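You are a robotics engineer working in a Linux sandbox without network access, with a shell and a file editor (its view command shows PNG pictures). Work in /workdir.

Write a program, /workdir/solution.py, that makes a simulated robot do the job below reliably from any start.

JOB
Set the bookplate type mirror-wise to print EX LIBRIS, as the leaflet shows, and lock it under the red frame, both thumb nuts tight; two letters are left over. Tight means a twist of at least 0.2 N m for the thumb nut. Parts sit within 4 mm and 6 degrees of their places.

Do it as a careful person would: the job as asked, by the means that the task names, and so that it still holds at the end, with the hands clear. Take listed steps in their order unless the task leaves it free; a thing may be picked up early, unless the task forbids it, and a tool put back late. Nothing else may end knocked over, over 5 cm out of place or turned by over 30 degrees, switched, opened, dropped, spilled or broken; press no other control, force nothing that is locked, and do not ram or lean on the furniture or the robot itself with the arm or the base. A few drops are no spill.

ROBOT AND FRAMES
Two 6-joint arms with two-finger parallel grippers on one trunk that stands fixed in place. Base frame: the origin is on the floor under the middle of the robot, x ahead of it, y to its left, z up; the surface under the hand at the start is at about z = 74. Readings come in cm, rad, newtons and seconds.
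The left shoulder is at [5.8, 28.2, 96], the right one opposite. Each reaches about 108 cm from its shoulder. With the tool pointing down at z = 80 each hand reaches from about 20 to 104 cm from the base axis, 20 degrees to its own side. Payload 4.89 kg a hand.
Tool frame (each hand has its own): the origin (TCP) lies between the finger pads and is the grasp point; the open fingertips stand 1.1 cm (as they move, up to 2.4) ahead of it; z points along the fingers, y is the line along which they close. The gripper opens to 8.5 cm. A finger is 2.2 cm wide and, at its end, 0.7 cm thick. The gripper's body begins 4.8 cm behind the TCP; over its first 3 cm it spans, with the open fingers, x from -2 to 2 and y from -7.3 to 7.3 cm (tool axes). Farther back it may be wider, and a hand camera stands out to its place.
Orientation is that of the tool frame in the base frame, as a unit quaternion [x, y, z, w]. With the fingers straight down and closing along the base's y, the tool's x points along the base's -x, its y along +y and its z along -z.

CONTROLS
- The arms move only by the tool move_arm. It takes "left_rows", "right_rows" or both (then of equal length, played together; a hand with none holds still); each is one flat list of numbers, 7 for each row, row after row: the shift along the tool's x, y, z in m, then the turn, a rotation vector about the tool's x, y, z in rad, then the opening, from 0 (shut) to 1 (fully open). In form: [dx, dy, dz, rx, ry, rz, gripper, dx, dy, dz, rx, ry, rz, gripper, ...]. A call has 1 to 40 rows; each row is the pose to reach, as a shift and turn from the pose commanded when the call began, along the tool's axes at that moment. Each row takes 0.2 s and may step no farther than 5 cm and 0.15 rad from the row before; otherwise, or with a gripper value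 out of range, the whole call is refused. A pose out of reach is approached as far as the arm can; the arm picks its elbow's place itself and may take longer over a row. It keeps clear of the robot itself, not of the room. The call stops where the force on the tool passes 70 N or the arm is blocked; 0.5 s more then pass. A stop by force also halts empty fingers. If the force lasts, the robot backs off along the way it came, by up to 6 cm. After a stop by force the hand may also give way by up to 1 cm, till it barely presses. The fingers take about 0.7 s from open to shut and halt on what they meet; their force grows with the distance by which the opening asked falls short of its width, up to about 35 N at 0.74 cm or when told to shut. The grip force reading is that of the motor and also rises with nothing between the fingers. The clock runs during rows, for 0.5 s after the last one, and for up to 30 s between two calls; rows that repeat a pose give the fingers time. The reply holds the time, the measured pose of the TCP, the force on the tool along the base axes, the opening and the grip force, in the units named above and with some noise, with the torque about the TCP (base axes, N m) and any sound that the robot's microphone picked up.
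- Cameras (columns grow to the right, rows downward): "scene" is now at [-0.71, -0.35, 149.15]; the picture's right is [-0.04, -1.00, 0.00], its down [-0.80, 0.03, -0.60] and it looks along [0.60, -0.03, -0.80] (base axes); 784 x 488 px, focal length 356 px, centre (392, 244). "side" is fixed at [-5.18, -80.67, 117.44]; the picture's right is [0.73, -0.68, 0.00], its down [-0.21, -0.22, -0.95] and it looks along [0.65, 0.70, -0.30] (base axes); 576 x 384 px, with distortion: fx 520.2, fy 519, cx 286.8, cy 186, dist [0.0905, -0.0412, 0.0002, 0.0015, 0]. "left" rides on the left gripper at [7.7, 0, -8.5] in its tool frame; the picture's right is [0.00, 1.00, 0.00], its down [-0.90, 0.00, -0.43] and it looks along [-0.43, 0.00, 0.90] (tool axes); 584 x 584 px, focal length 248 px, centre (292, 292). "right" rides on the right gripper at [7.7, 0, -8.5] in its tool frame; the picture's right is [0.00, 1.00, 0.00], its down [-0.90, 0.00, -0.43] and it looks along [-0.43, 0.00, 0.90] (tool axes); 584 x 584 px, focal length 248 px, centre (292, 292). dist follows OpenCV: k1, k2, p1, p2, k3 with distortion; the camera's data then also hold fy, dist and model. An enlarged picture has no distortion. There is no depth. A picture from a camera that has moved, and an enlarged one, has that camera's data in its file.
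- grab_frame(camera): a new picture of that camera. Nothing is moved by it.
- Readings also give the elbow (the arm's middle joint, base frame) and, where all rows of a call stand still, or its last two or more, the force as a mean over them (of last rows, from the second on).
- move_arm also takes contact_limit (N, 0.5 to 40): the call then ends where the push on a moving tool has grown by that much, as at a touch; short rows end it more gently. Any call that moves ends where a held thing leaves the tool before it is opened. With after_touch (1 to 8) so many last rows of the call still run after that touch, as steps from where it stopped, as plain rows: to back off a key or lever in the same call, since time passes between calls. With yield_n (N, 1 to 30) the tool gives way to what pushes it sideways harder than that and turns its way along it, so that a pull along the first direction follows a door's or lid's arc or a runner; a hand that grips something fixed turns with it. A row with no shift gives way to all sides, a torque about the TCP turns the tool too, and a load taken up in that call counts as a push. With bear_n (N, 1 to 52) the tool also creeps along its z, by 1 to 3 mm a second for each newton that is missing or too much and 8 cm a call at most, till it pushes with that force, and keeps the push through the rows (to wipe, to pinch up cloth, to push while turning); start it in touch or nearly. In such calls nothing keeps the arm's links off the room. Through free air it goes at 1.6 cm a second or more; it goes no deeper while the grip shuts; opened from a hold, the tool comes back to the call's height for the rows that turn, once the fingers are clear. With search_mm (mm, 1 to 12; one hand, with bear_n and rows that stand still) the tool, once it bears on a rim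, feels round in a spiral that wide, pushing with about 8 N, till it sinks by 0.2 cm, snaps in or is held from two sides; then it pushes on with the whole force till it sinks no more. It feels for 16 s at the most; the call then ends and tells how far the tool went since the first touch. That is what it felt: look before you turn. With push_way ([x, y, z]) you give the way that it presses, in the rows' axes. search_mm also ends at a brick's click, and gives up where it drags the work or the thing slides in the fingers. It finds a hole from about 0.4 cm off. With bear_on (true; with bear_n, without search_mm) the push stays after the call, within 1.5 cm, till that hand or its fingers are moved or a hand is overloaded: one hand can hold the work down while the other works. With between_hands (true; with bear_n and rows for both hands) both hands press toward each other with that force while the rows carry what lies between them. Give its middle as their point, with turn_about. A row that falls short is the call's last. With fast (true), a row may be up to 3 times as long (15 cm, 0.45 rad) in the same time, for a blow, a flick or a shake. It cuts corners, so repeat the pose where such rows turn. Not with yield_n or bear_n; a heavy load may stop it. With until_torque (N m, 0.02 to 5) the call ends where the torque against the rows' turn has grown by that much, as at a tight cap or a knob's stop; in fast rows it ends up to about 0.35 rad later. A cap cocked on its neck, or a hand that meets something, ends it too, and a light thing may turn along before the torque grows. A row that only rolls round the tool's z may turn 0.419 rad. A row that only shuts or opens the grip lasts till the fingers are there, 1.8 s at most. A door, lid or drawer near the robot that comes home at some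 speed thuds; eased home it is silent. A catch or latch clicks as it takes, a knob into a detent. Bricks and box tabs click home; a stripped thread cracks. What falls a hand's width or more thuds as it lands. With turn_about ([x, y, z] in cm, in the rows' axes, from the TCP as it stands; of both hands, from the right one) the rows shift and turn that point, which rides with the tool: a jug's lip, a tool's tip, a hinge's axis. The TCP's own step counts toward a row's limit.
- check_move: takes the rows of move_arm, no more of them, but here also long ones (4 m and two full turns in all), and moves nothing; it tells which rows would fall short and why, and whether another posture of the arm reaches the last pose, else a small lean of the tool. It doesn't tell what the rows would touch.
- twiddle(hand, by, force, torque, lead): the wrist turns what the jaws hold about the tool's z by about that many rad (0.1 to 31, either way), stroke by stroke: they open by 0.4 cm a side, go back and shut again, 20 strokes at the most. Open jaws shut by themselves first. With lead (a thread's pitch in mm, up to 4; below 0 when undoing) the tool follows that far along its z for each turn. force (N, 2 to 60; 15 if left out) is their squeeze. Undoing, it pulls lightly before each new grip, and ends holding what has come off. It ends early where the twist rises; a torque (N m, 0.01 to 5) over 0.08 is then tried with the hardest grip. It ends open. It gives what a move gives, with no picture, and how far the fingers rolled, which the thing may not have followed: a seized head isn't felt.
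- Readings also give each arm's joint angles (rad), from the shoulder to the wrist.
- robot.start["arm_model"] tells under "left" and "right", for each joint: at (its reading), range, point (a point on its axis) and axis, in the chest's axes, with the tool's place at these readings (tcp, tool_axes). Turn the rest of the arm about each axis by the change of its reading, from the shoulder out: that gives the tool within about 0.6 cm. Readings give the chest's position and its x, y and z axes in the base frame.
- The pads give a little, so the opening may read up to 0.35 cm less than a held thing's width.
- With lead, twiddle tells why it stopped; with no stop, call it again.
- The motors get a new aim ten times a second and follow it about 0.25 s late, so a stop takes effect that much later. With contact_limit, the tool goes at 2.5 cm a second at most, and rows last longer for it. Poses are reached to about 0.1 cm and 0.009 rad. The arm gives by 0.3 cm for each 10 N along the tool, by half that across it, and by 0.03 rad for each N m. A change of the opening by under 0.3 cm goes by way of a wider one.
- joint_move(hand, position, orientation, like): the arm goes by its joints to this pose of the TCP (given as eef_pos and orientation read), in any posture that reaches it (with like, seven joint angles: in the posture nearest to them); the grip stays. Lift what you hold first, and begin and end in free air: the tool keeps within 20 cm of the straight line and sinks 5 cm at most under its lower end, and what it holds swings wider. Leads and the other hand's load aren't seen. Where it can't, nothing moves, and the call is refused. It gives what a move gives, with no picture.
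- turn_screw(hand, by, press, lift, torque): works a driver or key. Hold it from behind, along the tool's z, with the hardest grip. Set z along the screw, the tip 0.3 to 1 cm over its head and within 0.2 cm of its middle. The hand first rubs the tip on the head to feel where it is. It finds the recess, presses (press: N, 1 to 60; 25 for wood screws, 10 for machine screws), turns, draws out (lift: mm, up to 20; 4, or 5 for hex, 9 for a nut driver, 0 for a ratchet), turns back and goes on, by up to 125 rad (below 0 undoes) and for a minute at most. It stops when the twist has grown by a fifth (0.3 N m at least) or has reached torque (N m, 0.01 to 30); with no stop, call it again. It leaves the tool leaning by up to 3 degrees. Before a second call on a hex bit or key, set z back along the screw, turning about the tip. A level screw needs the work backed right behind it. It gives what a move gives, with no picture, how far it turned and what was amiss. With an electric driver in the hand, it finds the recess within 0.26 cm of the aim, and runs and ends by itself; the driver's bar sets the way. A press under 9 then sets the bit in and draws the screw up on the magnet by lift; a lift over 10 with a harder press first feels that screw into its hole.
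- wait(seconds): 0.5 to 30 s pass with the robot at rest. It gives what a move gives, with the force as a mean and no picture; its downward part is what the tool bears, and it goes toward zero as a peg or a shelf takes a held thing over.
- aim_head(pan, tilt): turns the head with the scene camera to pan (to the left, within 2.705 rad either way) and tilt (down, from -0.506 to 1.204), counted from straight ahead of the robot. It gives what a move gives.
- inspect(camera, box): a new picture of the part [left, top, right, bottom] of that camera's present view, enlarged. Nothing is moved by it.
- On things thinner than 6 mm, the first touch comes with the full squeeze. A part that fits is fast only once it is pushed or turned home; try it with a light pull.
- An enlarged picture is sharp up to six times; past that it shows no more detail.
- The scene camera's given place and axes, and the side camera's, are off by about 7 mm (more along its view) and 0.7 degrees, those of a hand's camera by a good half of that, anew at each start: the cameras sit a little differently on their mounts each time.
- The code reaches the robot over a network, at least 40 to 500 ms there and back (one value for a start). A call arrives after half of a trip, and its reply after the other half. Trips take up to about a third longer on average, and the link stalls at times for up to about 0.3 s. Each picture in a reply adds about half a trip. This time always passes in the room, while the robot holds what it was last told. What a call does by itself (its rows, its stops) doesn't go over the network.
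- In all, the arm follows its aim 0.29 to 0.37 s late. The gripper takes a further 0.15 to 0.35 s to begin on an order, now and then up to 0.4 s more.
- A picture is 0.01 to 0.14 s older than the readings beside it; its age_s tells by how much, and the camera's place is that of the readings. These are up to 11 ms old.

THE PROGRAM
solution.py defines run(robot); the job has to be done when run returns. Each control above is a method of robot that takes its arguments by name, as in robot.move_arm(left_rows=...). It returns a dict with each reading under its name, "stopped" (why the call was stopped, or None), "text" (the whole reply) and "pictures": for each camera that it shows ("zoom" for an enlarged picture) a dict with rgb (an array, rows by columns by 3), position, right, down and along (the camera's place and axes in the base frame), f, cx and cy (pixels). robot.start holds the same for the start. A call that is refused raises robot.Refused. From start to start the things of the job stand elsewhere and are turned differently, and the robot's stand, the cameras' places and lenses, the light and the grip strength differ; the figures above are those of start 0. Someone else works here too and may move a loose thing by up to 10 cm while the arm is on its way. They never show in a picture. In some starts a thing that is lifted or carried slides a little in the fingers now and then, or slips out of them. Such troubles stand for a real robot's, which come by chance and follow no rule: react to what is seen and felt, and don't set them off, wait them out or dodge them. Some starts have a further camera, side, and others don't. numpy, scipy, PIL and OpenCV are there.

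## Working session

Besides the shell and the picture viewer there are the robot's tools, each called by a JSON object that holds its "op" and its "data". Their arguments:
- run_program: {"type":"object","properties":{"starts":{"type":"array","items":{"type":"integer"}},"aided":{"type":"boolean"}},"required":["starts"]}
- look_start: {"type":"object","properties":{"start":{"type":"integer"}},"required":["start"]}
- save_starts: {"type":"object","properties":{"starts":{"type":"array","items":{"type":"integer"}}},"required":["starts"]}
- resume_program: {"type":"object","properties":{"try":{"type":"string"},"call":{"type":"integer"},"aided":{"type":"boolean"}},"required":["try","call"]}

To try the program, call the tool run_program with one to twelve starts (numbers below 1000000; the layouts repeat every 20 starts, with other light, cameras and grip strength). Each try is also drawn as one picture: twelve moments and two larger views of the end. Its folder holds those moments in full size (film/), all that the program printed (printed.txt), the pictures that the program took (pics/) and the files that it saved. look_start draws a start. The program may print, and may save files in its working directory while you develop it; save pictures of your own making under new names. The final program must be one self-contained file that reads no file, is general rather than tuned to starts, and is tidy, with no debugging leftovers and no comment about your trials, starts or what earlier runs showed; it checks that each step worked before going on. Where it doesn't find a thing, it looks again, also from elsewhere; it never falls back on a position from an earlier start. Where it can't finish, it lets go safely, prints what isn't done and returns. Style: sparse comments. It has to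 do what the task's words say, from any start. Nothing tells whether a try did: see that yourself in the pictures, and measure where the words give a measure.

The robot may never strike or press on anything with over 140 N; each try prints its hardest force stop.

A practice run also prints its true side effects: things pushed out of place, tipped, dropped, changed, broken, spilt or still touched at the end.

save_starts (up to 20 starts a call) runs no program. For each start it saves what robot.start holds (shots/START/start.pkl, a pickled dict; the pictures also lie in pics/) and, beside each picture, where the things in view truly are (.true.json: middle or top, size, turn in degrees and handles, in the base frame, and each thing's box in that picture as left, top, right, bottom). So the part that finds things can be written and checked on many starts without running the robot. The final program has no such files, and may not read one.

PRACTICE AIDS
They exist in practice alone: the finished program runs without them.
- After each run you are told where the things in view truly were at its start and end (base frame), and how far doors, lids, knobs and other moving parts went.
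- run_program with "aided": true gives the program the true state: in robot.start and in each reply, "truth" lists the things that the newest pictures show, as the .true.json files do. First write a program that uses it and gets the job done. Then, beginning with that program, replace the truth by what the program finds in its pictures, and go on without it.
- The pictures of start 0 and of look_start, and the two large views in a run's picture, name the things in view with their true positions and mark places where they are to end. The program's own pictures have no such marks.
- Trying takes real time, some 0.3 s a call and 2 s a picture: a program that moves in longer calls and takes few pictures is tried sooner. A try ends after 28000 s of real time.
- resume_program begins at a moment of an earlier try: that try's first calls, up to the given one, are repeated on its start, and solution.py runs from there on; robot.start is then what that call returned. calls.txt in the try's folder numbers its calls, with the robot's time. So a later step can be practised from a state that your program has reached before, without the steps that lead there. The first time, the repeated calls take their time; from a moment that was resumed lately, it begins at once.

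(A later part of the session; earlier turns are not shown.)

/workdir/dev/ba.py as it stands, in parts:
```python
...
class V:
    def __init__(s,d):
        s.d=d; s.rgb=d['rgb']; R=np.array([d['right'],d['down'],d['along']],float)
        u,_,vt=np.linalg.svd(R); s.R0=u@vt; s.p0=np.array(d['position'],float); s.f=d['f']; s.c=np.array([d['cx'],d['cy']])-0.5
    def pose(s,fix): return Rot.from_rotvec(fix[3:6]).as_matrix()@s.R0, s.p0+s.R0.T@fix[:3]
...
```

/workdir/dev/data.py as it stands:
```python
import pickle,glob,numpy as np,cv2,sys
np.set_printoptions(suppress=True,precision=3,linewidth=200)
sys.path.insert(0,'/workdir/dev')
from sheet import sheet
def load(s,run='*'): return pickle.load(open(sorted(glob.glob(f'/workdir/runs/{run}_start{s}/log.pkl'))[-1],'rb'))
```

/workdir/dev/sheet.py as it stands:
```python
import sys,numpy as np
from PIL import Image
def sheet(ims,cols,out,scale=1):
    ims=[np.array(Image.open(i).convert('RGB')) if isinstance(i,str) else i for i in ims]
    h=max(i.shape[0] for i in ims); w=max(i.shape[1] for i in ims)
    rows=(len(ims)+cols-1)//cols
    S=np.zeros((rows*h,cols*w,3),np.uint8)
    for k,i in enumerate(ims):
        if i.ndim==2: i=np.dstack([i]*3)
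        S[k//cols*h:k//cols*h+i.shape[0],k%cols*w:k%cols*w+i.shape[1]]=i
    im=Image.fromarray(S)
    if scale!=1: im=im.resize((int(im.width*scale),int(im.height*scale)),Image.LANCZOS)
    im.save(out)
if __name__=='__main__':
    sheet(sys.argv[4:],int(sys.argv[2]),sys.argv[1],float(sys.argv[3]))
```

View /workdir/my/s.png

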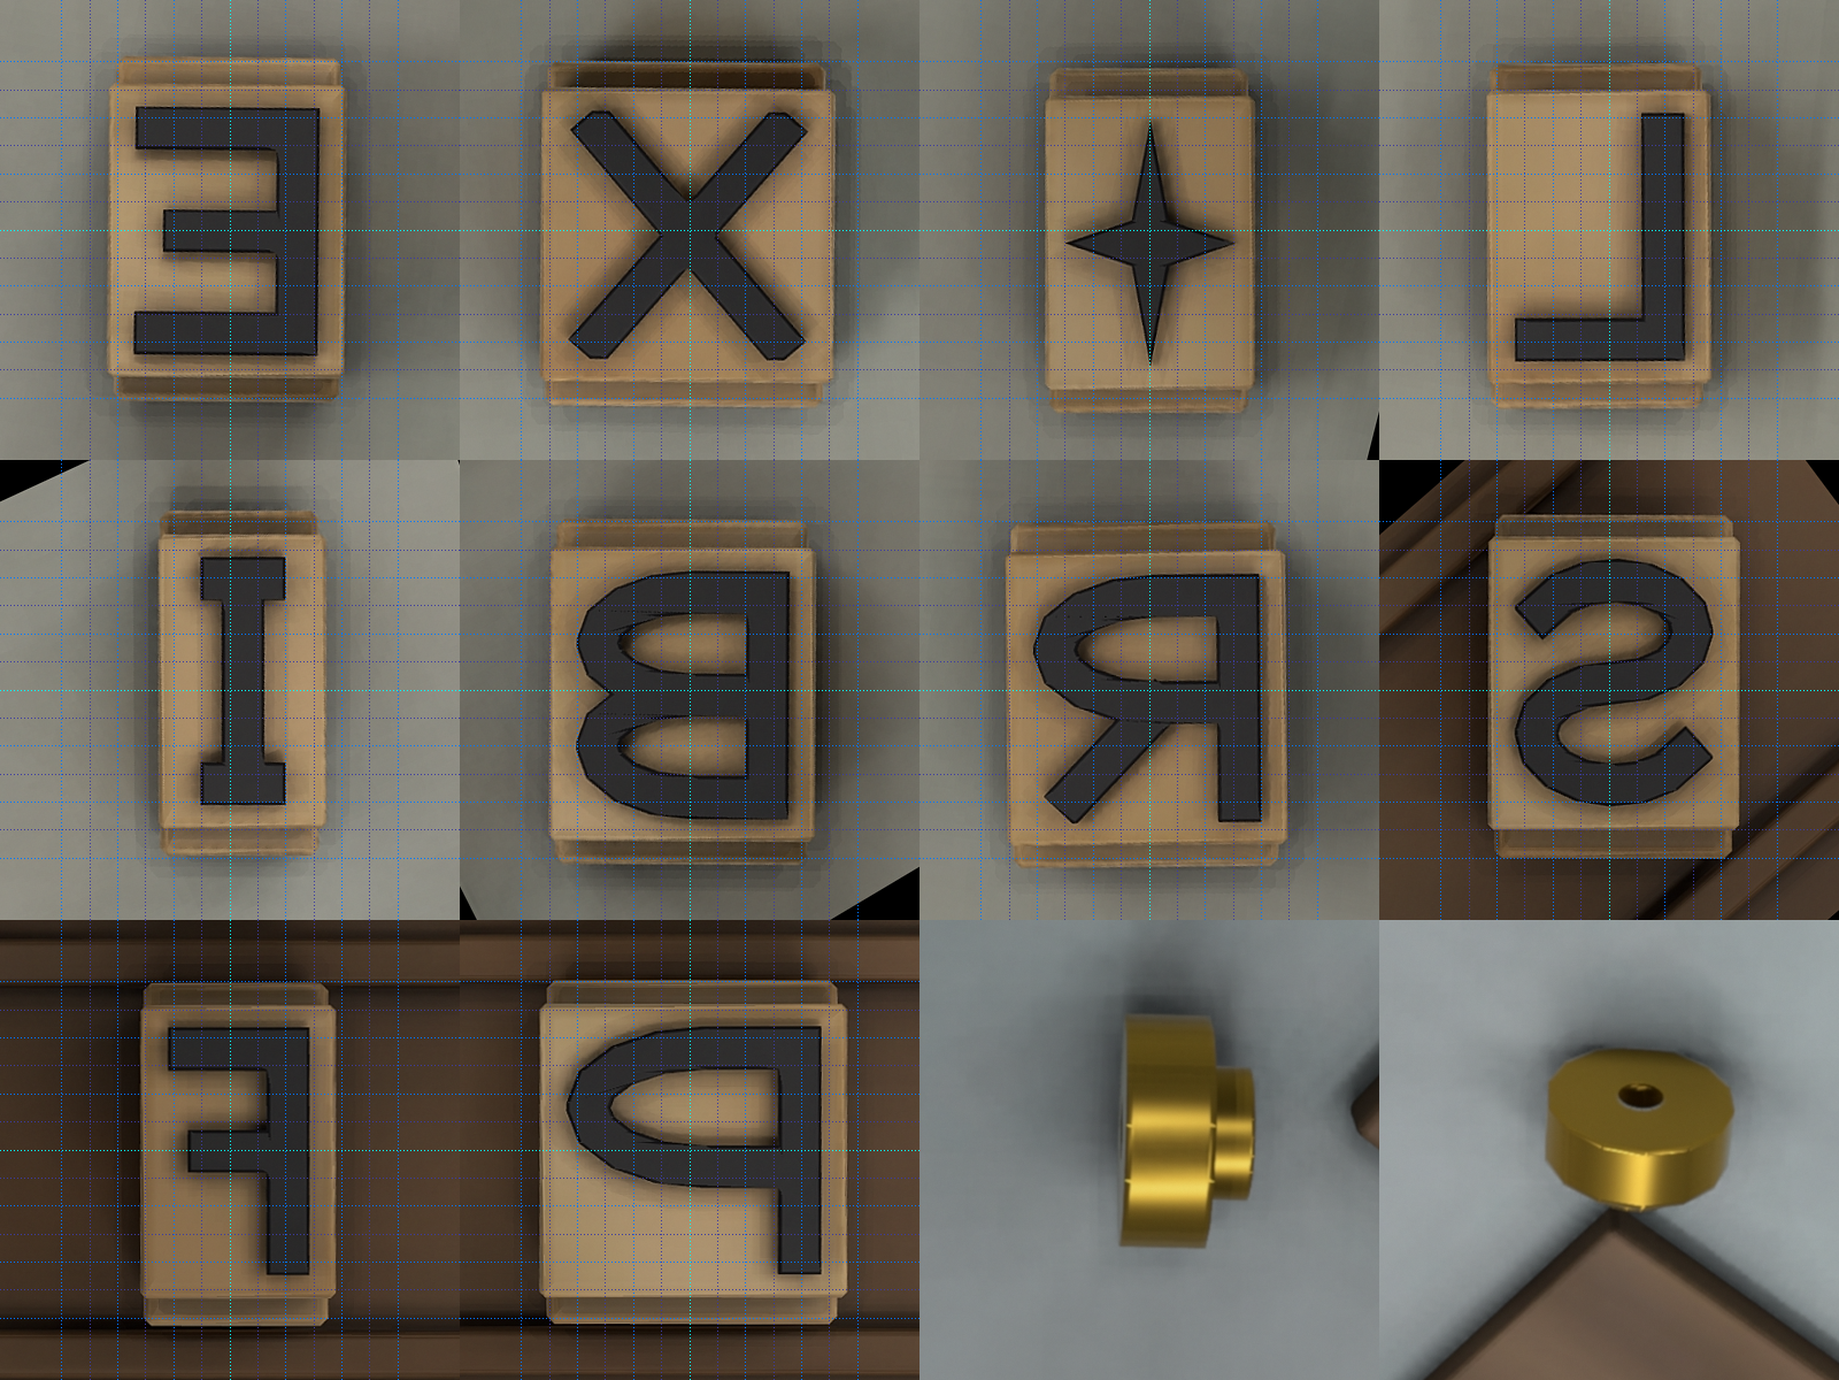

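View /workdir/my/t.png

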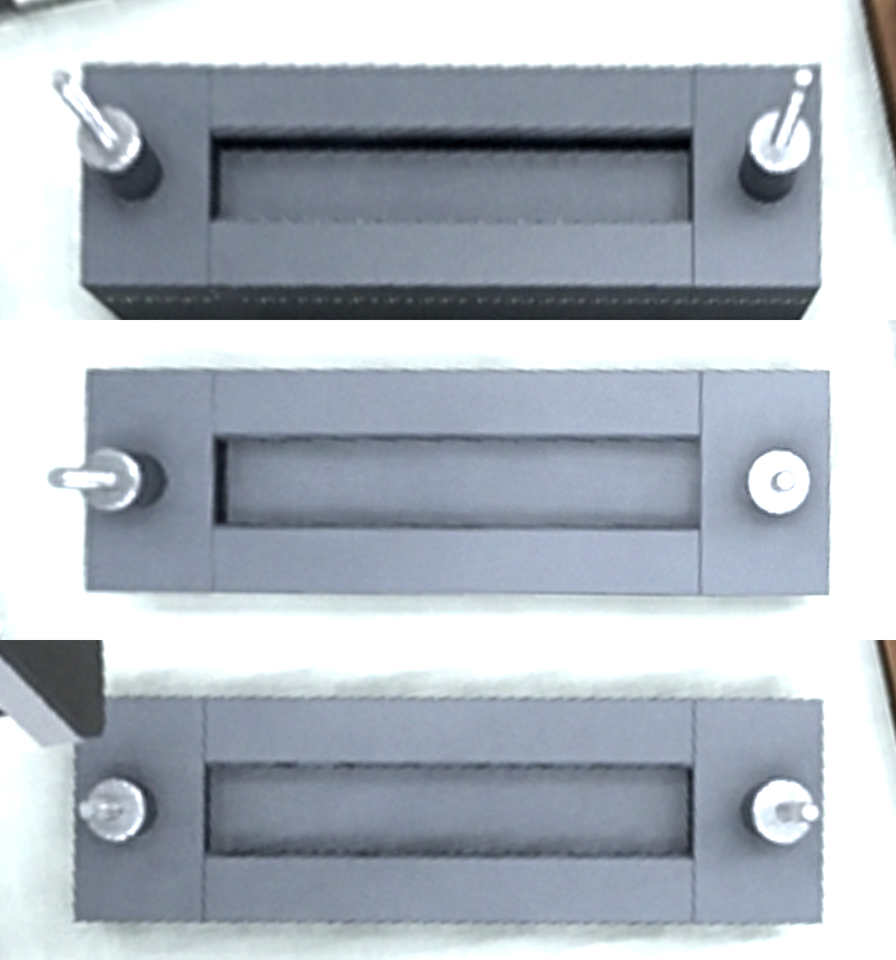

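```bash
mkdir -p /workdir/dev/src; cd /workdir; cat > dev/src/1_model.py <<'E'
"""Sets the bookplate type mirror-wise, lays the red frame over it and tightens both thumb nuts.

Lengths are in cm, angles in rad, poses are 4 x 4 matrices in the base frame. Things are found by
fitting drawn models of them to the pictures; each hand camera is first calibrated on the type bed.
"""
import itertools

import cv2
import numpy as np
from scipy.optimize import linear_sum_assignment
from scipy.spatial.transform import Rotation

inv, norm, PI = np.linalg.inv, np.linalg.norm, np.pi

TABLE = 74.0
LINE = "EX*LIBRIS"
SPARE = "FP"
WIDTH = {"E": 1.7, "X": 2.1, "*": 1.5, "L": 1.6, "I": 1.2, "B": 1.9, "R": 2.0, "S": 1.8, "F": 1.4, "P": 2.2}
SYMMETRIC = "X*IS"

# Measures of the bed: heights above the table, distances from its middle.
CHANNEL_FLOOR, BED_TOP, BOSS_TOP, STUD_TOP = 1.4, 2.1, 3.3, 5.1
CHANNEL_END, STUD = 7.56, 9.9


class Trouble(Exception):
    """A step did not work; it may be tried again."""


class GiveUp(Exception):
    """The job cannot be finished."""


# ---------------------------------------------------------------- geometry

def pose(position=(0, 0, 0), turn=(0, 0, 0)):
    T = np.eye(4)
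    T[:3, :3] = cv2.Rodrigues(np.array(turn, float))[0]
    T[:3, 3] = position
    return T


def spin(angle):
    return pose(turn=(0, 0, angle))


def shifted(T, offset):
    return pose(offset) @ T


def carry(T, points):
    return np.asarray(points, float) @ T[:3, :3].T + T[:3, 3]


def turn_of(T):
    return Rotation.from_matrix(T[:3, :3]).as_rotvec()


def heading(T):
    return np.arctan2(T[1, 0], T[0, 0])


def wrap(angle):
    return (angle + PI) % (2 * PI) - PI


def swing(a, b):
    """The shortest turn that takes direction a to direction b."""
    axis = np.cross(a, b)
    return axis / max(norm(axis), 1e-9) * np.arctan2(norm(axis), np.dot(a, b))


def box(x0, x1, y0, y1, z0, z1):
    low, high = np.array([x0, y0, z0], float), np.array([x1, y1, z1], float)
    return pose((low + high) / 2), (high - low) / 2


UP = np.array([0.0, 0.0, 1.0])
DOWN = pose(turn=(0, PI, 0))


# ---------------------------------------------------------------- models

WOOD, INK, BRASS, RED, BROWN, STEEL, PAPER, SHINY = range(1, 9)


def rectangle(x, y):
    return np.array([(x, y), (-x, y), (-x, -y), (x, -y)], float)


def circle(radius, x=0.0, sides=14):
    a = np.arange(sides) * 2 * PI / sides
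    return np.c_[x + radius * np.cos(a), radius * np.sin(a)]


def bowl(stem, left, top, bottom):
    a = np.linspace(0, PI, 9)
    arc = np.c_[0.1 + (left - 0.1) * np.sin(a), (top + bottom) / 2 + (top - bottom) / 2 * np.cos(a)]
    return [(stem, top), *arc, (stem, bottom)]


def glyph(letter):
    """The outline rings of a mirrored letter, from the middle lines of its strokes."""
    if letter == "*":
        half = np.array([(0.6, 0), (0.13, 0.16), (0, 0.88), (-0.13, 0.16)])
        return [np.r_[half, -half]]
    h, edge = 0.73, WIDTH[letter] / 2 - 0.2
    stem = [(edge - 0.15, 0.88), (edge - 0.15, -0.88)]
    curve = np.array([(-0.6, 0.43), (-0.35, 0.65), (0, h), (0.35, 0.65), (0.52, 0.5), (0.55, 0.35), (0.47, 0.19),
                      (0.28, 0.06)])
    strokes = {
        "E": [stem, [(edge, h), (-edge, h)], [(edge, 0), (-0.45, 0)], [(edge, -h), (-edge, -h)]],
        "F": [stem, [(edge, h), (-edge, h)], [(edge, 0), (-0.36, 0)]],
        "L": [stem, [(edge, -h), (-edge, -h)]],
        "I": [[(0, h), (0, -h)], [(0.3, h), (-0.3, h)], [(0.3, -h), (-0.3, -h)]],
        "X": [[(0.73, 0.83), (-0.73, -0.83)], [(-0.73, 0.83), (0.73, -0.83)]],
        "B": [stem, bowl(edge, -0.61, h, 0), bowl(edge, -0.61, 0, -h)],
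        "R": [stem, bowl(edge, -0.65, h, -0.03), [(0.07, -0.07), (-0.61, -0.79)]],
        "P": [stem, bowl(edge, -0.75, h, -0.12)],
        "S": [np.r_[curve, -curve[::-1]]],
    }[letter]
    canvas = np.zeros((177, 241), np.uint8)
    for stroke in strokes:
        points = np.array(stroke) * 100 + (120, 88)
        for a, b in zip(points, points[1:]):
            side = (b - a)[::-1] * (1, -1) * 15 / norm(b - a)
            cv2.fillConvexPoly(canvas, np.int32(np.round([a + side, b + side, b - side, a - side])), 1)
        for x, y in points[1:-1]:
            cv2.circle(canvas, (round(x), round(y)), 15, 1, -1)
    rings = cv2.findContours(canvas, cv2.RETR_LIST, cv2.CHAIN_APPROX_NONE)[0]
    return [(cv2.approxPolyDP(ring, 1.8, True)[::-1, 0] - (120, 88)) / 100 for ring in rings]


class Shape:
    """Prisms stacked along z, each (rings, bottom, top, colour), with the solid to the left of each ring."""

    def __init__(self, prisms, boxes=None, spacing=0.2):
        self.prisms, self.colours = prisms, [c for c in dict.fromkeys(p[3] for p in prisms) if c != SHINY]
        self.corners = np.array([(x, y, z) for rings, z0, z1, _ in prisms for x, y in rings[0] for z in (z0, z1)])
        low, high = self.corners.min(0), self.corners.max(0)
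        self.middle, self.radius = (low + high) / 2, norm(high - low) / 2
        self.boxes = boxes or [(pose(self.middle), (high - low) / 2)]
        edges = []
        for rings, z0, z1, colour in prisms:
            for ring in rings if colour != SHINY else []:
                sides = np.roll(ring, -1, 0) - ring
                out = np.c_[sides[:, 1], -sides[:, 0], 0 * sides[:, 0]] / norm(sides, axis=1)[:, None]
                for i, (corner, side) in enumerate(zip(ring, sides)):
                    for start, step, face in (((*corner, z0), (*side, 0), -UP), ((*corner, z1), (*side, 0), UP),
                                              ((*corner, z0), (0, 0, z1 - z0), out[i - 1])):
                        count = int(norm(step) / spacing + 0.4)
                        edges += [(*(start + np.array(step) * (k + 0.5) / count), *(step / norm(step)), *out[i], *face,
                                   colour) for k in range(count)]
        self.points, self.tangents, self.face_a, self.face_b, colour = np.split(np.array(edges), [3, 6, 9, 12], 1)
        self.edge_colour = colour[:, 0].astype(int)


def block_shape(letter):
    w = WIDTH[letter] / 2
    return Shape([([rectangle(w, 1.3)], 0, 1.9, WOOD), ([rectangle(w, 1.05)], 1.9, 2.7, WOOD),
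                  (glyph(letter), 2.7, 2.9, INK)])


LEAN = pose(turn=(PI / 2 - 0.47, 0, 0))
SHAPES = {letter: block_shape(letter) for letter in WIDTH}
SHAPES.update(
    nut=Shape([([circle(0.8)], 0, 0.5, BRASS), ([circle(1.39)], 0.5, 1.5, BRASS)]),
    frame=Shape([([rectangle(11.4, 2.5), rectangle(7.65, 1.1)[::-1], circle(0.37, STUD)[::-1],
                   circle(0.37, -STUD)[::-1]], 0, 0.6, RED)], spacing=0.3),
    bed=Shape([([rectangle(11.6, 3.5)], 0.28, BED_TOP, STEEL)]
              + [([circle(0.95, x)], BED_TOP, BOSS_TOP, SHINY) for x in (STUD, -STUD)]
              + [([circle(0.4, x)], BOSS_TOP, STUD_TOP, SHINY) for x in (STUD, -STUD)],
              [box(-11.6, 11.6, -3.5, 3.5, 0, BED_TOP)]
              + [box(x - r, x + r, -r, r, 0, top) for x in (STUD, -STUD) for r, top in ((0.9, BOSS_TOP), (0.3, STUD_TOP))],
              spacing=0.35),
    board=Shape([([rectangle(14, 6.5)], 0, 0.8, BROWN)],
                [box(-14, 14, -6.5, 6.5, 0, 0.8)]
                + [box(-13, 13, y - 0.2, y + 0.2, 0, 1.1) for y in (-5.25, -1.75, 1.75, 5.25)], spacing=0.4),
    rest=Shape([([rectangle(12, 7)], 0, 0.8, BROWN)],
               [box(-12, 12, -7, 7, 0, 0.8)] + [box(x - 0.5, x + 0.5, -0.8, 6.8, 0, 2) for x in (-4.7, 4.7)],
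               spacing=0.4),
    leaflet=Shape([([rectangle(21, 14.85) + (0, 14.85)], -0.3, 0, PAPER)], [box(-21, 21, 0, 29.7, -12, 0)], spacing=0.6),
)


class Thing:
    def __init__(self, kind, T):
        self.kind, self.T = kind, T
        self.score, self.scores = 0.0, {}

    @property
    def shape(self):
        return SHAPES[self.kind]

    @property
    def centre(self):
        return carry(self.T, self.shape.middle)

    @property
    def bottom(self):
        return carry(self.T, self.shape.corners)[:, 2].min()

    @property
    def tilt(self):
        return np.arccos(np.clip(self.T[2, 2], -1, 1))


def resting(kind, turn, place, level):
    """A thing turned by the given pose, with its middle over the place and its lowest point on the level."""
    thing = Thing(kind, turn.copy())
    thing.T[:3, 3] += np.r_[place[:2] - thing.centre[:2], level - thing.bottom]
    return thing


E
cat > dev/src/2_vision.py <<'E'
# ---------------------------------------------------------------- vision

class Camera:
    def __init__(self):
        self.fix, self.white, self.calibrated = np.eye(4), None, False


def lens(picture):
    return np.array([[picture["f"], 0, picture["cx"] - 0.5], [0, picture["f"], picture["cy"] - 0.5], [0, 0, 1]])


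def mount_of(picture):
    turn = Rotation.from_matrix(np.array([picture[axis] for axis in ("right", "down", "along")]).T)
    return pose(picture["position"], turn.as_rotvec())


def colour_evidence(rgb, white):
    """For each colour a map that is positive where the picture shows it and negative where not."""
    light = cv2.GaussianBlur(rgb.astype(np.float32), (0, 0), 0.7) / white.astype(np.float32)
    r, g, b = cv2.split(np.log(light + 0.015))
    red, yellow, value, grey = r - g, g - b, (r + g + b) / 3, light.mean(2)
    warm = (red + yellow - 0.24) / 0.08
    pale = (0.12 + 0.5 * yellow + 0.05 * value - red) / 0.02

    def all_of(*terms):
        return np.clip(np.minimum.reduce(terms), -1, 1)

    return {WOOD: all_of(warm, pale, (0.55 - yellow) / 0.08, (value + 1.3) / 0.15),
            INK: all_of(1 - warm, (-0.85 - value) / 0.15),
            BRASS: all_of((yellow - 0.5) / 0.1, (0.45 - red) / 0.06),
            RED: all_of((red - 0.45) / 0.08, (0.35 - yellow) / 0.08),
            BROWN: all_of(warm, -pale, (0.5 - red) / 0.06),
            STEEL: np.clip(np.minimum((0.72 - grey) / 0.35, -warm), -1.5, 1.5),
            PAPER: 6 * (cv2.morphologyEx(grey, cv2.MORPH_CLOSE, np.ones((5, 5))) - 1)}


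class View:
    """Colour evidence with the camera that took it. Pixels that are not `seen` count for nothing."""

    def __init__(self, camera, mount, K, evidence, seen, turn=np.eye(4)):
        self.camera, self.mount, self.K, self.evidence, self.seen, self.turn = camera, mount, K, evidence, seen, turn

    @property
    def T(self):
        return self.mount @ self.camera.fix @ self.turn

    def project(self, points, T=np.eye(4)):
        local = carry(inv(self.T) @ T, points) @ self.K.T
        return local[..., :2] / np.maximum(local[..., 2:], 0.5)

    def scale(self, point):
        return self.K[0, 0] / max(carry(inv(self.T), point)[2], 0.5)

    def ground(self, pixel, level):
        T = self.T
        ray = T[:3, :3] @ inv(self.K) @ np.r_[pixel, 1]
        return T[:3, 3] + ray * (level - T[2, 3]) / min(ray[2], -1e-3)

    def shows(self, points):
        return sample(self.seen, self.project(points)[None])[0] > 0.9

    def cut(self, point, radius, scale):
        """The part round a point, at no more than so many pixels a cm."""
        zoom = min(1, scale / self.scale(point))
        half = int(radius * self.scale(point) * zoom) + 1
        A = np.array([[zoom, 0, 0], [0, zoom, 0], [0, 0, 1]], float)
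        A[:2, 2] = np.round(half - zoom * self.project(point))
        window = np.ones(int(1 / zoom) // 2 * 2 + 1, np.float32)
        x, y = np.maximum(0, -A[:2, 2] / zoom - 4).astype(int)
        x1, y1 = np.maximum(0, (2 * half - A[:2, 2]) / zoom + 4).astype(int)

        def warp(image):
            part = image[y:y1, x:x1]
            if not part.size:
                return np.zeros((2 * half, 2 * half), np.float32)
            part = cv2.sepFilter2D(part, -1, window / len(window), window / len(window))
            return cv2.warpAffine(part, (A @ [[1, 0, x], [0, 1, y], [0, 0, 1]])[:2], (2 * half, 2 * half))

        return View(self.camera, self.mount, A @ self.K, {c: warp(e) for c, e in self.evidence.items()},
                    warp(self.seen), self.turn)

    def without(self, things):
        seen = self.seen.copy()
        for thing in things:
            labels = np.zeros(seen.shape, np.uint8)
            draw(thing, self, labels)
            seen[cv2.dilate(labels, np.ones((3, 3))) > 0] = 0
        return View(self.camera, self.mount, self.K, self.evidence, seen, self.turn)


def sample(image, pixels):
    return cv2.remap(image, pixels.astype(np.float32), None, cv2.INTER_LINEAR)


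def view_of(camera, picture, mount=None):
    rgb = picture["rgb"]
    return View(camera, mount_of(picture) if mount is None else mount, lens(picture),
                colour_evidence(rgb, camera.white), np.ones(rgb.shape[:2], np.float32))


def table_colour(rgb):
    pixels = cv2.resize(rgb, None, fx=0.25, fy=0.25, interpolation=cv2.INTER_AREA).reshape(-1, 3).astype(float)
    pixels = pixels[np.ptp(pixels, axis=1) < 0.25 * pixels.max(1)]
    return np.median(pixels[pixels.sum(1) > 0.75 * np.percentile(pixels.sum(1), 85)], axis=0)


WORK_AREA = (30, 100, -62, 70)


def table_map(camera, pictures, scale):
    """Scene pictures joined into the one that the same camera would take looking straight down."""
    mount = mount_of(pictures[0])
    turn = np.eye(4)
    turn[:3, :3] = mount[:3, :3].T @ [[0, -1, 0], [-1, 0, 0], [0, 0, -1]]
    (x0, x1, y0, y1), (x, y, z) = WORK_AREA, mount[:3, 3]
    f = scale * (z - TABLE)
    K = np.array([[f, 0, scale * (y1 - y)], [0, f, scale * (x1 - x)], [0, 0, 1]])
    size = int(scale * (y1 - y0)), int(scale * (x1 - x0))
    rgb, seen = np.zeros((*size[::-1], 3), np.uint8), np.zeros(size[::-1], np.float32)
    for picture in pictures:
        H = K @ turn[:3, :3].T @ inv(lens(picture))
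        inside = cv2.warpPerspective(np.ones(picture["rgb"].shape[:2], np.float32), H, size) > 0.999
        rgb[inside] = cv2.warpPerspective(picture["rgb"], H, size, flags=cv2.INTER_CUBIC,
                                          borderMode=cv2.BORDER_REPLICATE)[inside]
        seen[inside] = 1
    if camera.white is None:
        camera.white = table_colour(rgb)
    return View(camera, mount, K, colour_evidence(rgb, camera.white), seen, turn)


def draw(thing, view, labels, origin=(0, 0)):
    to_camera = inv(view.T) @ thing.T
    P = view.K @ to_camera[:3]
    eye = inv(to_camera)[2, 3]

    def pixels(ring, z):
        u = ring @ P[:, :2].T + (z * P[:, 2] + P[:, 3])
        return ((u[:, :2] / np.maximum(u[:, 2:], 0.5) - origin) * 16).astype(np.int32)

    for rings, z0, z1, colour in sorted(thing.shape.prisms, key=lambda p: -max(p[1] - eye, eye - p[2])):
        if colour in (INK, RED):
            depth = np.abs(pixels(rings[0], z0) - pixels(rings[0], z1)).max() / 16
            for z in np.linspace(z0, z1, min(int(depth / 1.5) + 2, 10)):
                cv2.fillPoly(labels, [pixels(ring, z) for ring in rings], colour, shift=4)
        else:
            hull = cv2.convexHull(np.concatenate([pixels(rings[0], z0), pixels(rings[0], z1)]))
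            cv2.fillConvexPoly(labels, hull, colour, shift=4)


def portrait(thing, view, rim=3):
    """The thing's colours as the view would show them, and the pixel of the portrait's corner."""
    corners = np.clip(view.project(thing.shape.corners, thing.T), -20, np.add(view.seen.shape[::-1], 20))
    origin = np.floor(corners.min(0)).astype(int) - rim
    labels = np.zeros((np.ceil(corners.max(0)).astype(int) + rim + 1 - origin)[::-1], np.uint8)
    draw(thing, view, labels, origin)
    return labels, origin


def pattern(thing, view):
    """Weights for the thing's colours: positive on it, negative in a rim round it."""
    labels, origin = portrait(thing, view)
    weights = np.dstack([labels == colour for colour in thing.shape.colours]).astype(np.float32)
    weights[..., 0] -= 0.5 * ((cv2.dilate(labels, np.ones((5, 5))) > 0) & (labels == 0))
    return weights, origin


def agreement(thing, view):
    """The area in cm2 by which the view bears the thing out, and the most that it could be."""
    weights, origin = pattern(thing, view)
    grid = np.dstack(np.meshgrid(*[o + np.arange(n) for o, n in zip(origin, weights.shape[1::-1])]))
    weights *= sample(view.seen, grid)[..., None] / view.scale(thing.centre) ** 2
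    evidence = np.dstack([sample(view.evidence[colour], grid) for colour in thing.shape.colours])
    return np.array([(weights * evidence).sum(), np.abs(weights).sum()])


def slide(guesses, view, reach):
    """Moves each guess to the place within reach that matches best; returns the guesses, best first."""
    margin = int(reach * view.scale(guesses[0].centre)) + 1
    border = margin + 30
    evidence = np.dstack([view.evidence[colour] * view.seen for colour in guesses[0].shape.colours])
    evidence = np.pad(evidence, ((border, border), (border, border), (0, 0)))
    for guess in guesses:
        weights, (x, y) = pattern(guess, view)
        x, y = x + border - margin, y + border - margin
        part = evidence[y:y + weights.shape[0] + 2 * margin, x:x + weights.shape[1] + 2 * margin]
        _, guess.score, _, step = cv2.minMaxLoc(cv2.matchTemplate(part, weights, cv2.TM_CCORR))
        centre = guess.centre
        guess.T = shifted(guess.T, view.ground(view.project(centre) + step - margin, centre[2]) - centre)
    return sorted(guesses, key=lambda guess: -guess.score)


def edge_marks(thing, view, span):
    """Points of the thing's outlines, their normals in the picture and where the picture has the edge."""
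    shape = thing.shape
    sight = carry(inv(thing.T), view.T[:3, 3]) - shape.points
    keep = (sight * shape.face_a).sum(1) * (sight * shape.face_b).sum(1) < 0
    points, colour = shape.points[keep], shape.edge_colour[keep]
    at = view.project(points, thing.T)
    along = view.project(points + 0.01 * shape.tangents[keep], thing.T) - at
    out = view.project(points + 0.01 * (shape.face_a + shape.face_b)[keep], thing.T) - at
    normal = along[:, ::-1] * (1, -1) / (norm(along, axis=1)[:, None] + 1e-9)
    normal *= np.sign((normal * out).sum(1))[:, None]

    labels, origin = portrait(thing, view)
    probes = (at - origin)[:, None] + normal[:, None] * np.array([-1.2, 2.2])[:, None]
    inside, outside = cv2.remap(labels, probes.astype(np.float32), None, cv2.INTER_NEAREST).T
    step = max(span * view.scale(thing.centre) / 6, 0.6)
    line = at[:, None] + normal[:, None] * (step * np.arange(-8, 9))[:, None]
    profile = np.zeros(line.shape[:2], np.float32)
    for c in shape.colours:
        profile += sample(view.evidence[c], line) * ((inside == c) * 1.0 - (outside == c))[:, None]
    drop = profile[:, :-4] + 2 * profile[:, 1:-3] - 2 * profile[:, 3:-1] - profile[:, 4:]
    peak = (drop * (1 - (np.arange(-6, 7) / 10) ** 2)).argmax(1)
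    before, top, after = (drop[np.arange(len(at)), np.clip(peak + k, 0, 12)] for k in (-1, 0, 1))
    offset = step * (peak - 6 + np.clip(0.5 * (after - before) / (np.abs(2 * top - before - after) + 1e-6), -1, 1))
    expected = (inside == colour) & (outside != colour) & (outside != SHINY)
    expected &= sample(view.seen, line[:, 4:-4]).min(1) > 0.9
    found = expected & (top > 0.8) & (peak > 0) & (peak < 12)
    return points[found], normal[found], (at + normal * offset[:, None])[found], expected.sum()


def flat(thing, height=1e-3):
    """The freedom of a thing that rests on one of its faces: it may shift, and turn about the vertical."""
    upright = np.abs(thing.T[2, :3]) > 0.7
    return np.r_[np.where(upright, height, 2), np.where(upright, 0.5, 1e-5)]


FREE = np.array([1, 1, 1, 0.3, 0.3, 0.3])
FIXED = np.full(6, 1e-5)
MOUNT_PLAY = np.array([0.7, 0.7, 0.7, 0.012, 0.012, 0.012])


def fit(things, freedom, views, spans, camera=None):
    """Moves the things, and the camera on its mount if one is given, till their outlines lie on the edges seen.

    Returns for each thing and view the share of the outline that was found where it should be.
    """
    stiffness = 1 / np.concatenate([*freedom, MOUNT_PLAY if camera else FIXED]) ** 2
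    moved = np.zeros(len(stiffness))
    for span in spans:
        marks = [(k, view, *edge_marks(thing, view, span)) for k, thing in enumerate(things) for view in views]
        for _ in range(2):
            H, gradient, shares = np.diag(stiffness), -stiffness * moved, []
            for k, view, points, normal, found, expected in marks:
                T, eye = things[k].T, view.T
                world = carry(T, points)
                depth = carry(inv(eye), world)[:, 2]
                at = view.project(world)
                miss = ((found - at) * normal).sum(1) * depth / view.K[0, 0]
                pull = np.c_[normal, -((at - view.K[:2, 2]) * normal).sum(1) / view.K[0, 0]] @ eye[:3, :3].T
                J = np.zeros((len(points), len(moved)))
                for column, frame, sign in ((6 * k, T, 1), (len(moved) - 6, view.mount @ view.camera.fix, -1)):
                    J[:, column:column + 3] = sign * pull @ frame[:3, :3]
                    J[:, column + 3:column + 6] = sign * np.cross(world - frame[:3, 3], pull) @ frame[:3, :3]
                noise = np.maximum(span / 5, 0.5 * depth / view.K[0, 0])
                weight = 1 / (noise ** 2 + miss ** 2) / 4
                H += (J.T * weight) @ J
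                gradient += J.T @ (weight * miss)
                shares.append((np.abs(miss) < 0.05 + depth / view.K[0, 0]).sum() / max(expected, 10))
            change = np.linalg.solve(H, gradient)
            moved += change
            for thing, twist in zip(things, change.reshape(-1, 6)):
                thing.T = thing.T @ pose(twist[:3], twist[3:])
            if camera:
                camera.fix = camera.fix @ pose(change[-6:-3], change[-3:])
    return np.reshape(shares, (len(things), len(views)))


def find_flat(kind, view, levels, near=(65, 4), reach=60):
    """The best match for a long flat thing, or None."""
    part = view.cut(np.r_[near[:2], TABLE], reach + 16, 2.5)
    guesses = [resting(kind, spin(a), np.array(near, float), z) for a in np.arange(0, PI, PI / 36) for z in levels]
    thing = slide(guesses, part, reach)[0]
    share = fit([thing], [flat(thing)], [view], (2, 1.2, 0.6, 0.3, 0.15))[0, 0]
    support, most = agreement(thing, view)
    return thing if share > 0.4 and support > 0.15 * most else None


def find_leaflet(view):
    """The leaflet is the bright card that leans back behind the work, roughly facing the robot."""
    t = np.linspace(-0.95, 0.95, 14)
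    rim = np.r_[np.c_[t * 21, 0 * t], np.c_[t * 21, 0 * t + 29.7], np.c_[0 * t + 21, 14.85 * (1 + t)],
                np.c_[0 * t - 21, 14.85 * (1 + t)]]
    out = np.repeat([(0, -1), (0, 1), (1, 0), (-1, 0)], len(t), axis=0)
    probes = np.c_[np.r_[rim - 0.8 * out, rim + 0.8 * out], np.zeros(2 * len(rim))]
    places = np.array([(x, y, TABLE) for x in np.arange(55, 105, 1.2) for y in np.arange(-40, 40, 0.8)])
    best = -np.inf, None
    for angle in np.radians(np.arange(-114, -65, 4)):
        turn = spin(angle) @ LEAN
        inside, outside = np.split(sample(view.evidence[PAPER], view.project(places[:, None] + carry(turn, probes))), 2, 1)
        scores = np.clip(inside - outside, -0.6, 0.6).mean(1)
        if scores.max() > best[0]:
            best = scores.max(), Thing("leaflet", shifted(turn, places[scores.argmax()]))
    return best


FACES = [np.eye(4), pose(turn=(0, PI / 2, 0)), pose(turn=(0, -PI / 2, 0)), pose(turn=(PI / 2, 0, 0)),
         pose(turn=(-PI / 2, 0, 0)), DOWN]


def guesses_at(colour, place, level, faces):
    angles = np.arange(0, 2 * PI, PI / 10)
    if colour == BRASS:
        turns = [face for face in faces if face[2, 2] ** 2 > 0.5]
        turns += [spin(a) @ face for a in angles for face in faces if face[2, 0] > 0.5]
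        return [resting("nut", turn, place, level) for turn in turns]
    return [resting(letter, spin(a) @ face, place, level) for letter in WIDTH for face in faces
            for a in angles[:10 if letter in SYMMETRIC and face[2, 2] ** 2 > 0.5 else None]
            if letter not in SYMMETRIC or face[2, :2].sum() > -0.5]


def recognise(colour, place, level, views):
    """The block or nut that best explains the views round a place, with a score for each kind."""
    coarse = views[0].cut(place, 4.5, 12)
    fine = [view.cut(place, 4.5, 24) for view in views]
    tried = []
    for faces in (FACES[:1], FACES[1:]):
        ranked = slide(guesses_at(colour, place, level, faces), coarse, 1.4)
        leaders = {guess.kind: guess for guess in ranked[::-1]}
        for guess in {id(g): g for g in ranked[:6] + list(leaders.values())}.values():
            fit([guess], [flat(guess, 0.5 if len(views) > 1 else 0.02)], fine, (0.6, 0.35, 0.2))
            tried.append(judged(guess, fine))
        if max(guess.quality for guess in tried) > 0.88:
            break
    tried.sort(key=lambda guess: -guess.score)
    for guess in tried[:6]:
        leaning = Thing(guess.kind, guess.T)
        fit([leaning], [FREE * ((1, 1, 1, 1, 1, 1) if len(views) > 1 else (0.3, 0.3, 0.3, 1, 1, 1))], fine,
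            (0.6, 0.45, 0.3, 0.2))
        leaning = judged(leaning, fine)
        leaning.score -= 0.25
        tried.append(leaning)
    best = max(tried, key=lambda guess: guess.score)
    best.scores = {guess.kind: guess.score - best.score for guess in sorted(tried, key=lambda guess: guess.score)}
    return best


def judged(thing, views):
    support, most = np.mean([agreement(thing, view) for view in views], axis=0)
    thing.score, thing.quality = support, support / max(most, 2.0)
    return thing


E
cat > dev/vis.py <<'E'
import sys; sys.path.insert(0,'/workdir/dev')
from data import *
import time,json
exec(open('/workdir/dev/src/1_model.py').read()+open('/workdir/dev/src/2_vision.py').read())
def hand_mount(d):
    M=mount_of(d); p,R=d['tool']; M[:3,3]=p+R@[7.69,0,-8.5]; return M
def overlay(rgb,view,things,col=(0,255,0)):
    im=np.ascontiguousarray(rgb.copy())
    for t in things:
        lab=np.zeros(im.shape[:2],np.uint8); draw(t,view,lab)
        e=(cv2.morphologyEx(lab,cv2.MORPH_GRADIENT,np.array([[0,1,0],[1,1,0],[0,0,0]],np.uint8))>0); im[e]=col
    return im
def evim(view):
    e=view.evidence; p=lambda c:np.clip(e[c],0,1)[...,None]
    return np.clip((p(WOOD)*np.array([255,255,255])+p(INK)*np.array([0,0,200])+p(BRASS)*np.array([255,220,0])+p(RED)*np.array([255,0,0])+p(BROWN)*np.array([120,60,0])+p(STEEL)*np.array([0,90,0])+30)*(0.3+0.7*view.seen[...,None]),0,255).astype(np.uint8)
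def truth(L,name):
    for d in L:
        for t in d.get('truth') or []:
            if t['name']==name: return t
E
cat > /tmp/a.py <<'E'
exec(open('dev/vis.py').read())
ims=[]
for s in(24,25,27,32,37,38):
    L=load(s); cam=Camera(); t0=time.time()
    m=table_map(cam,[L[0]],4); full=view_of(cam,L[0])
    bed=find_flat('bed',m,[TABLE]); fr=find_flat('frame',m,[TABLE+2]); bo=find_flat('board',m,[TABLE]); re=find_flat('rest',m.without([bo,fr]),[TABLE]); sc,lf=find_leaflet(full)
    print(s,cam.white,time.time()-t0)
    for n,t in(('type bed',bed),('locking frame',fr),('type board',bo),('frame rest',re)):
        tr=truth(L,n); print('  ',n,None if t is None else (t.centre[:2]-tr['centre'][:2],round(np.degrees(wrap(2*(heading(t.T)-np.radians(tr['yaw'])))/2),1)))
    tr=truth(L,'bookplate leaflet'); print('   leaf',round(sc,2),lf.T[:3,3],np.degrees(heading(lf.T)),tr['centre'],tr['yaw'])
    ims.append(overlay(L[0]['rgb'],full,[x for x in(bed,fr,bo,re,lf) if x])[40:340,150:650])
    M=table_map(cam,[d for d in L if d['tag']=='tile'],14)
    if s in(32,37): cv2.imwrite(f'my/e{s}.png',evim(M)[...,::-1])
sheet(ims,3,'my/s.png',1.3)
E
python3 /tmp/a.py
```

```text
24 [153. 157. 155.] 2.164090394973755
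   type bed (array([0.62, 0.51]), np.float64(0.3))
   locking frame (array([0.553, 0.497]), np.float64(0.7))
   type board (array([0.409, 0.292]), np.float64(0.5))
   frame rest (array([0.879, 0.307]), np.float64(0.2))
   leaf 0.55 [75.4 -7.2 74. ] -86.0 [82.8, -7.3, 87.3] -86.0
25 [132. 137. 132.] 1.8420929908752441
   type bed (array([-9.691, 65.718]), np.float64(16.5))
   locking frame (array([-0.688,  2.777]), np.float64(-0.2))
   type board (array([-0.848,  2.342]), np.float64(0.2))
   frame rest (array([0.273, 1.96 ]), np.float64(-0.1))
   leaf 0.58 [74.2 -1.6 74. ] -90.0 [82.3, -3.6, 87.3] -90.0Traceback (most recent call last):
  File "/tmp/a.py", line 6, in <module>
    bed=find_flat('bed',m,[TABLE]); fr=find_flat('frame',m,[TABLE+2]); bo=find_flat('board',m,[TABLE]); re=find_flat('rest',m.without([bo,fr]),[TABLE]); sc,lf=find_leaflet(full)
                                                                                                                            ~~~~~~~~~^^^^^^^^^
  File "<string>", line 300, in without
  File "<string>", line 346, in draw
AttributeError: 'NoneType' object has no attribute 'T'
```

```bash
cd /workdir; python3 - <<'E'
import re
s=open('dev/src/2_vision.py').read()
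s=s.replace('''def portrait(thing, view, rim=3):''','''def portrait(thing, view, rim=5):''')
s=s.replace('''    weights[..., 0] -= 0.5 * ((cv2.dilate(labels, np.ones((5, 5))) > 0) & (labels == 0))
''','''    width, weight = (11, 1.0) if thing.kind == "bed" else (5, 0.5)
    weights[..., 0] -= weight * ((cv2.dilate(labels, np.ones((width, width))) > 0) & (labels == 0))
''')
s=s.replace('''    evidence = np.pad(evidence, (''','''    evidence = np.pad(np.minimum(evidence, 0.7), (''')
open('dev/src/2_vision.py','w').write(s)
E
cat > /tmp/a.py <<'E'
exec(open('dev/vis.py').read())
ims=[]
for s in(25,27,32,37):
    L=load(s); cam=Camera(); t0=time.time()
    M=table_map(cam,[d for d in L if d['tag']=='tile'],14)
    ims.append(evim(M)[100:900,100:1750])
sheet(ims,2,'my/s.png',0.6)
E
python3 /tmp/a.py
```

```text
(no output)
```

View /workdir/my/s.png

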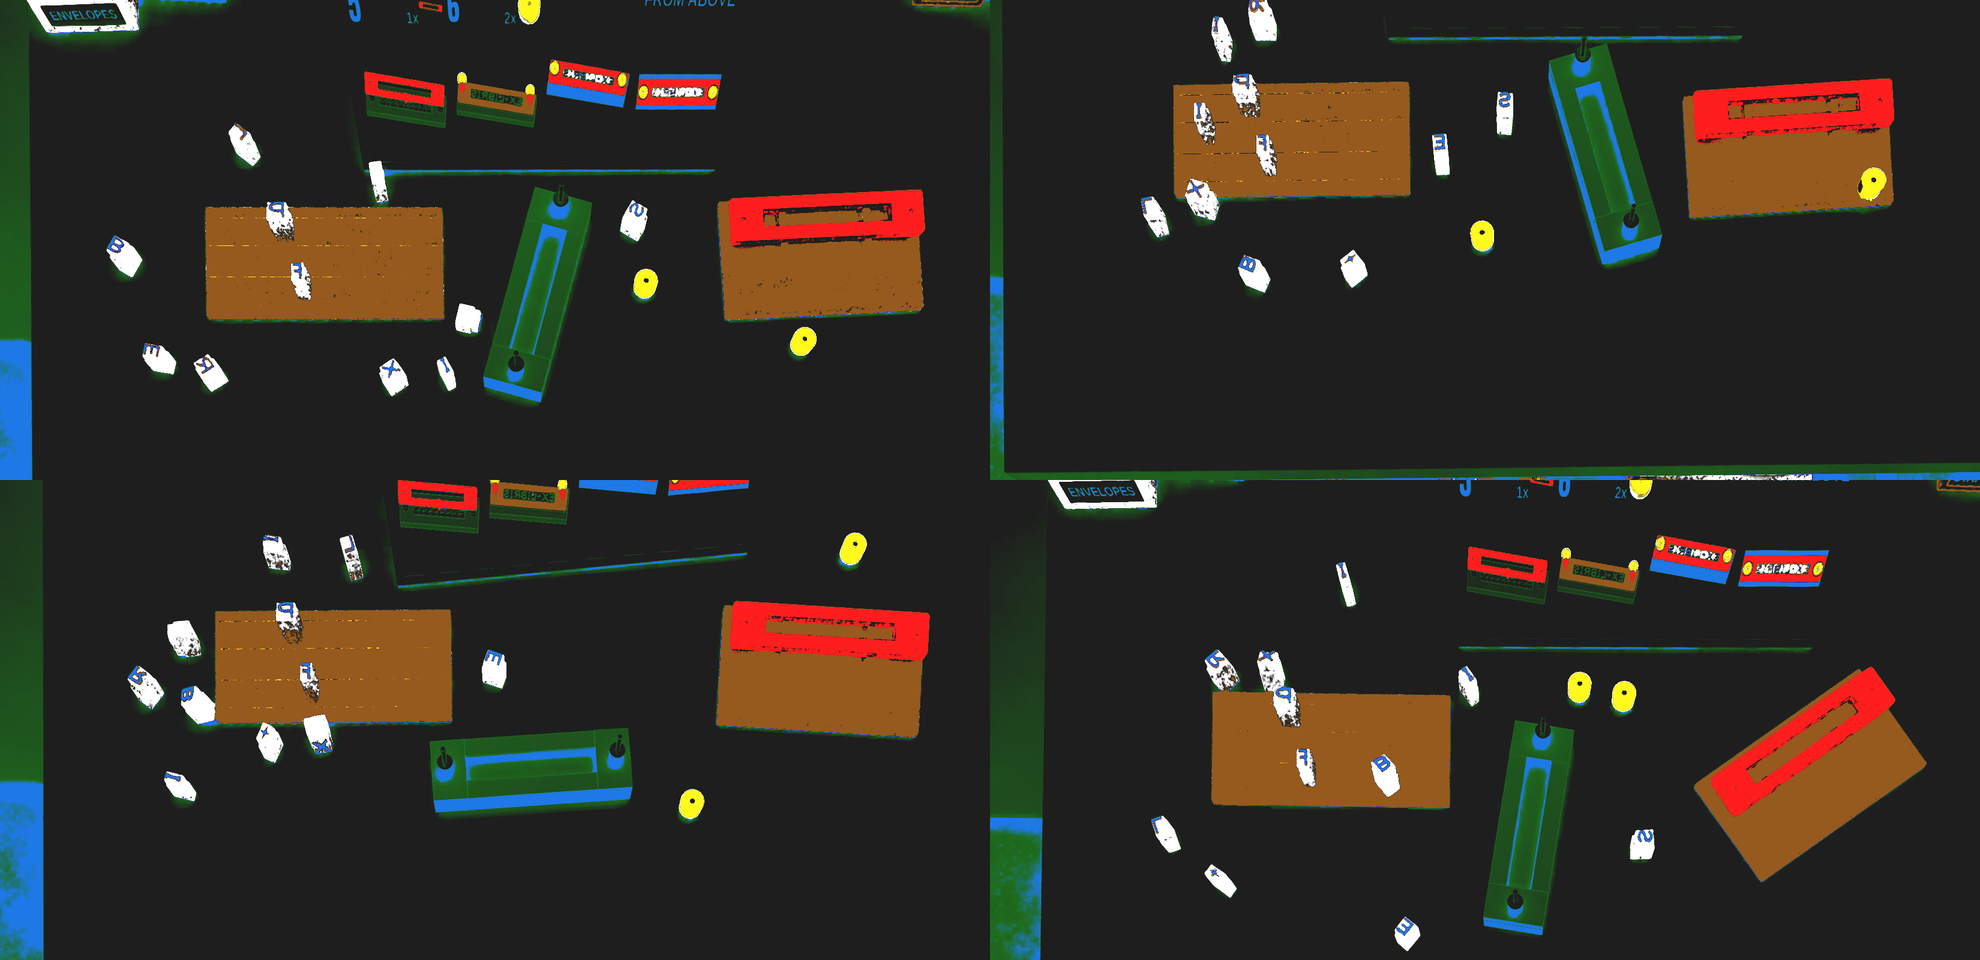

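```bash
cd /workdir; cat >> dev/vis.py <<'E'
def calib(L,cam,verbose=True,tags=('cal',),start=None):
    ds=[d for d in L if d['tag'] in tags]
    cam.white=table_colour(ds[0]['rgb'])
    vs=[view_of(cam,d,hand_mount(d)) for d in ds]
    tr=truth(L,'type bed')
    bed=find_flat('bed',vs[0],[TABLE],near=np.array(tr['centre'])+[1.5,-1,0],reach=6)
    sh=fit([bed],[flat(bed,1)],vs,(1.8,1.4,1,0.6,0.3,0.15,0.1),cam)
    if verbose: print('cal',bed.T[:3,3]-[*tr['centre'][:2],74],round(np.degrees(wrap(2*(heading(bed.T)-np.radians(tr['yaw'])))/2),2),cam.fix[:3,3],turn_of(cam.fix),sh[0])
    return bed,vs
LET={'letter %s block'%c.lower():c for c in 'EXLIBRSFP'}; LET['star block']='*'; LET['thumb nut']='nut'
def true_thing(t):
    k=LET[t['name']]; return Thing(k,pose([*t['centre'][:2],round((t['foot_top_z'][0]-74)/0.8)*0.8+74],(0,0,np.radians(t['yaw']))))
def prepare(s,verbose=True):
    L=load(s); left=Camera(); t0=time.time(); bed,vs=calib(L,left,verbose)
    sc=Camera(); m=table_map(sc,[L[0]],4); full=view_of(sc,L[0]); _,lf=find_leaflet(full)
    M=table_map(sc,[d for d in L if d['tag']=='tile'],14).without([lf])
    b2=find_flat('bed',M,[TABLE]); fr=find_flat('frame',M,[TABLE+2]); bo=find_flat('board',M,[TABLE]); re=find_flat('rest',M.without([bo,fr]),[TABLE])
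    if bed.T[:3,0]@b2.T[:3,0]<0: b2.T=b2.T@spin(PI)
    C=bed.T@inv(b2.T); C[2,3]=0
    for t in(fr,bo,re): t.T=C@t.T
    sc.fix=inv(M.mount)@C@M.mount
    sh=fit([bed,fr,bo,re],[FIXED,flat(fr),flat(bo),flat(re)],[M],(0.6,0.4,0.3,0.2,0.1,0.1),sc)
    _,lf=find_leaflet(full)
    if verbose:
        print(' scene',sc.fix[:3,3],turn_of(sc.fix),sh[:,0],[t.centre[:2]-truth(L,n)['centre'][:2] for n,t in(('locking frame',fr),('type board',bo),('frame rest',re))])
        tr=truth(L,'bookplate leaflet'); print(' leaf',lf.T[:3,3]-tr['centre'],np.degrees(heading(lf.T))-tr['yaw'],time.time()-t0)
    return L,left,sc,M,dict(bed=bed,frame=fr,board=bo,rest=re,leaflet=lf),vs
E
cat > /tmp/a.py <<'E'
exec(open('dev/vis.py').read())
for s in(24,25,27,32,37,38): print(s); prepare(s)
E
python3 /tmp/a.py
```

```text
24Traceback (most recent call last):
  File "/tmp/a.py", line 2, in <module>
    for s in(24,25,27,32,37,38): print(s); prepare(s)
                                           ~~~~~~~^^^
  File "<string>", line 33, in prepare
  File "<string>", line 26, in calib
  File "<string>", line 439, in flat
AttributeError: 'NoneType' object has no attribute 'T'
```

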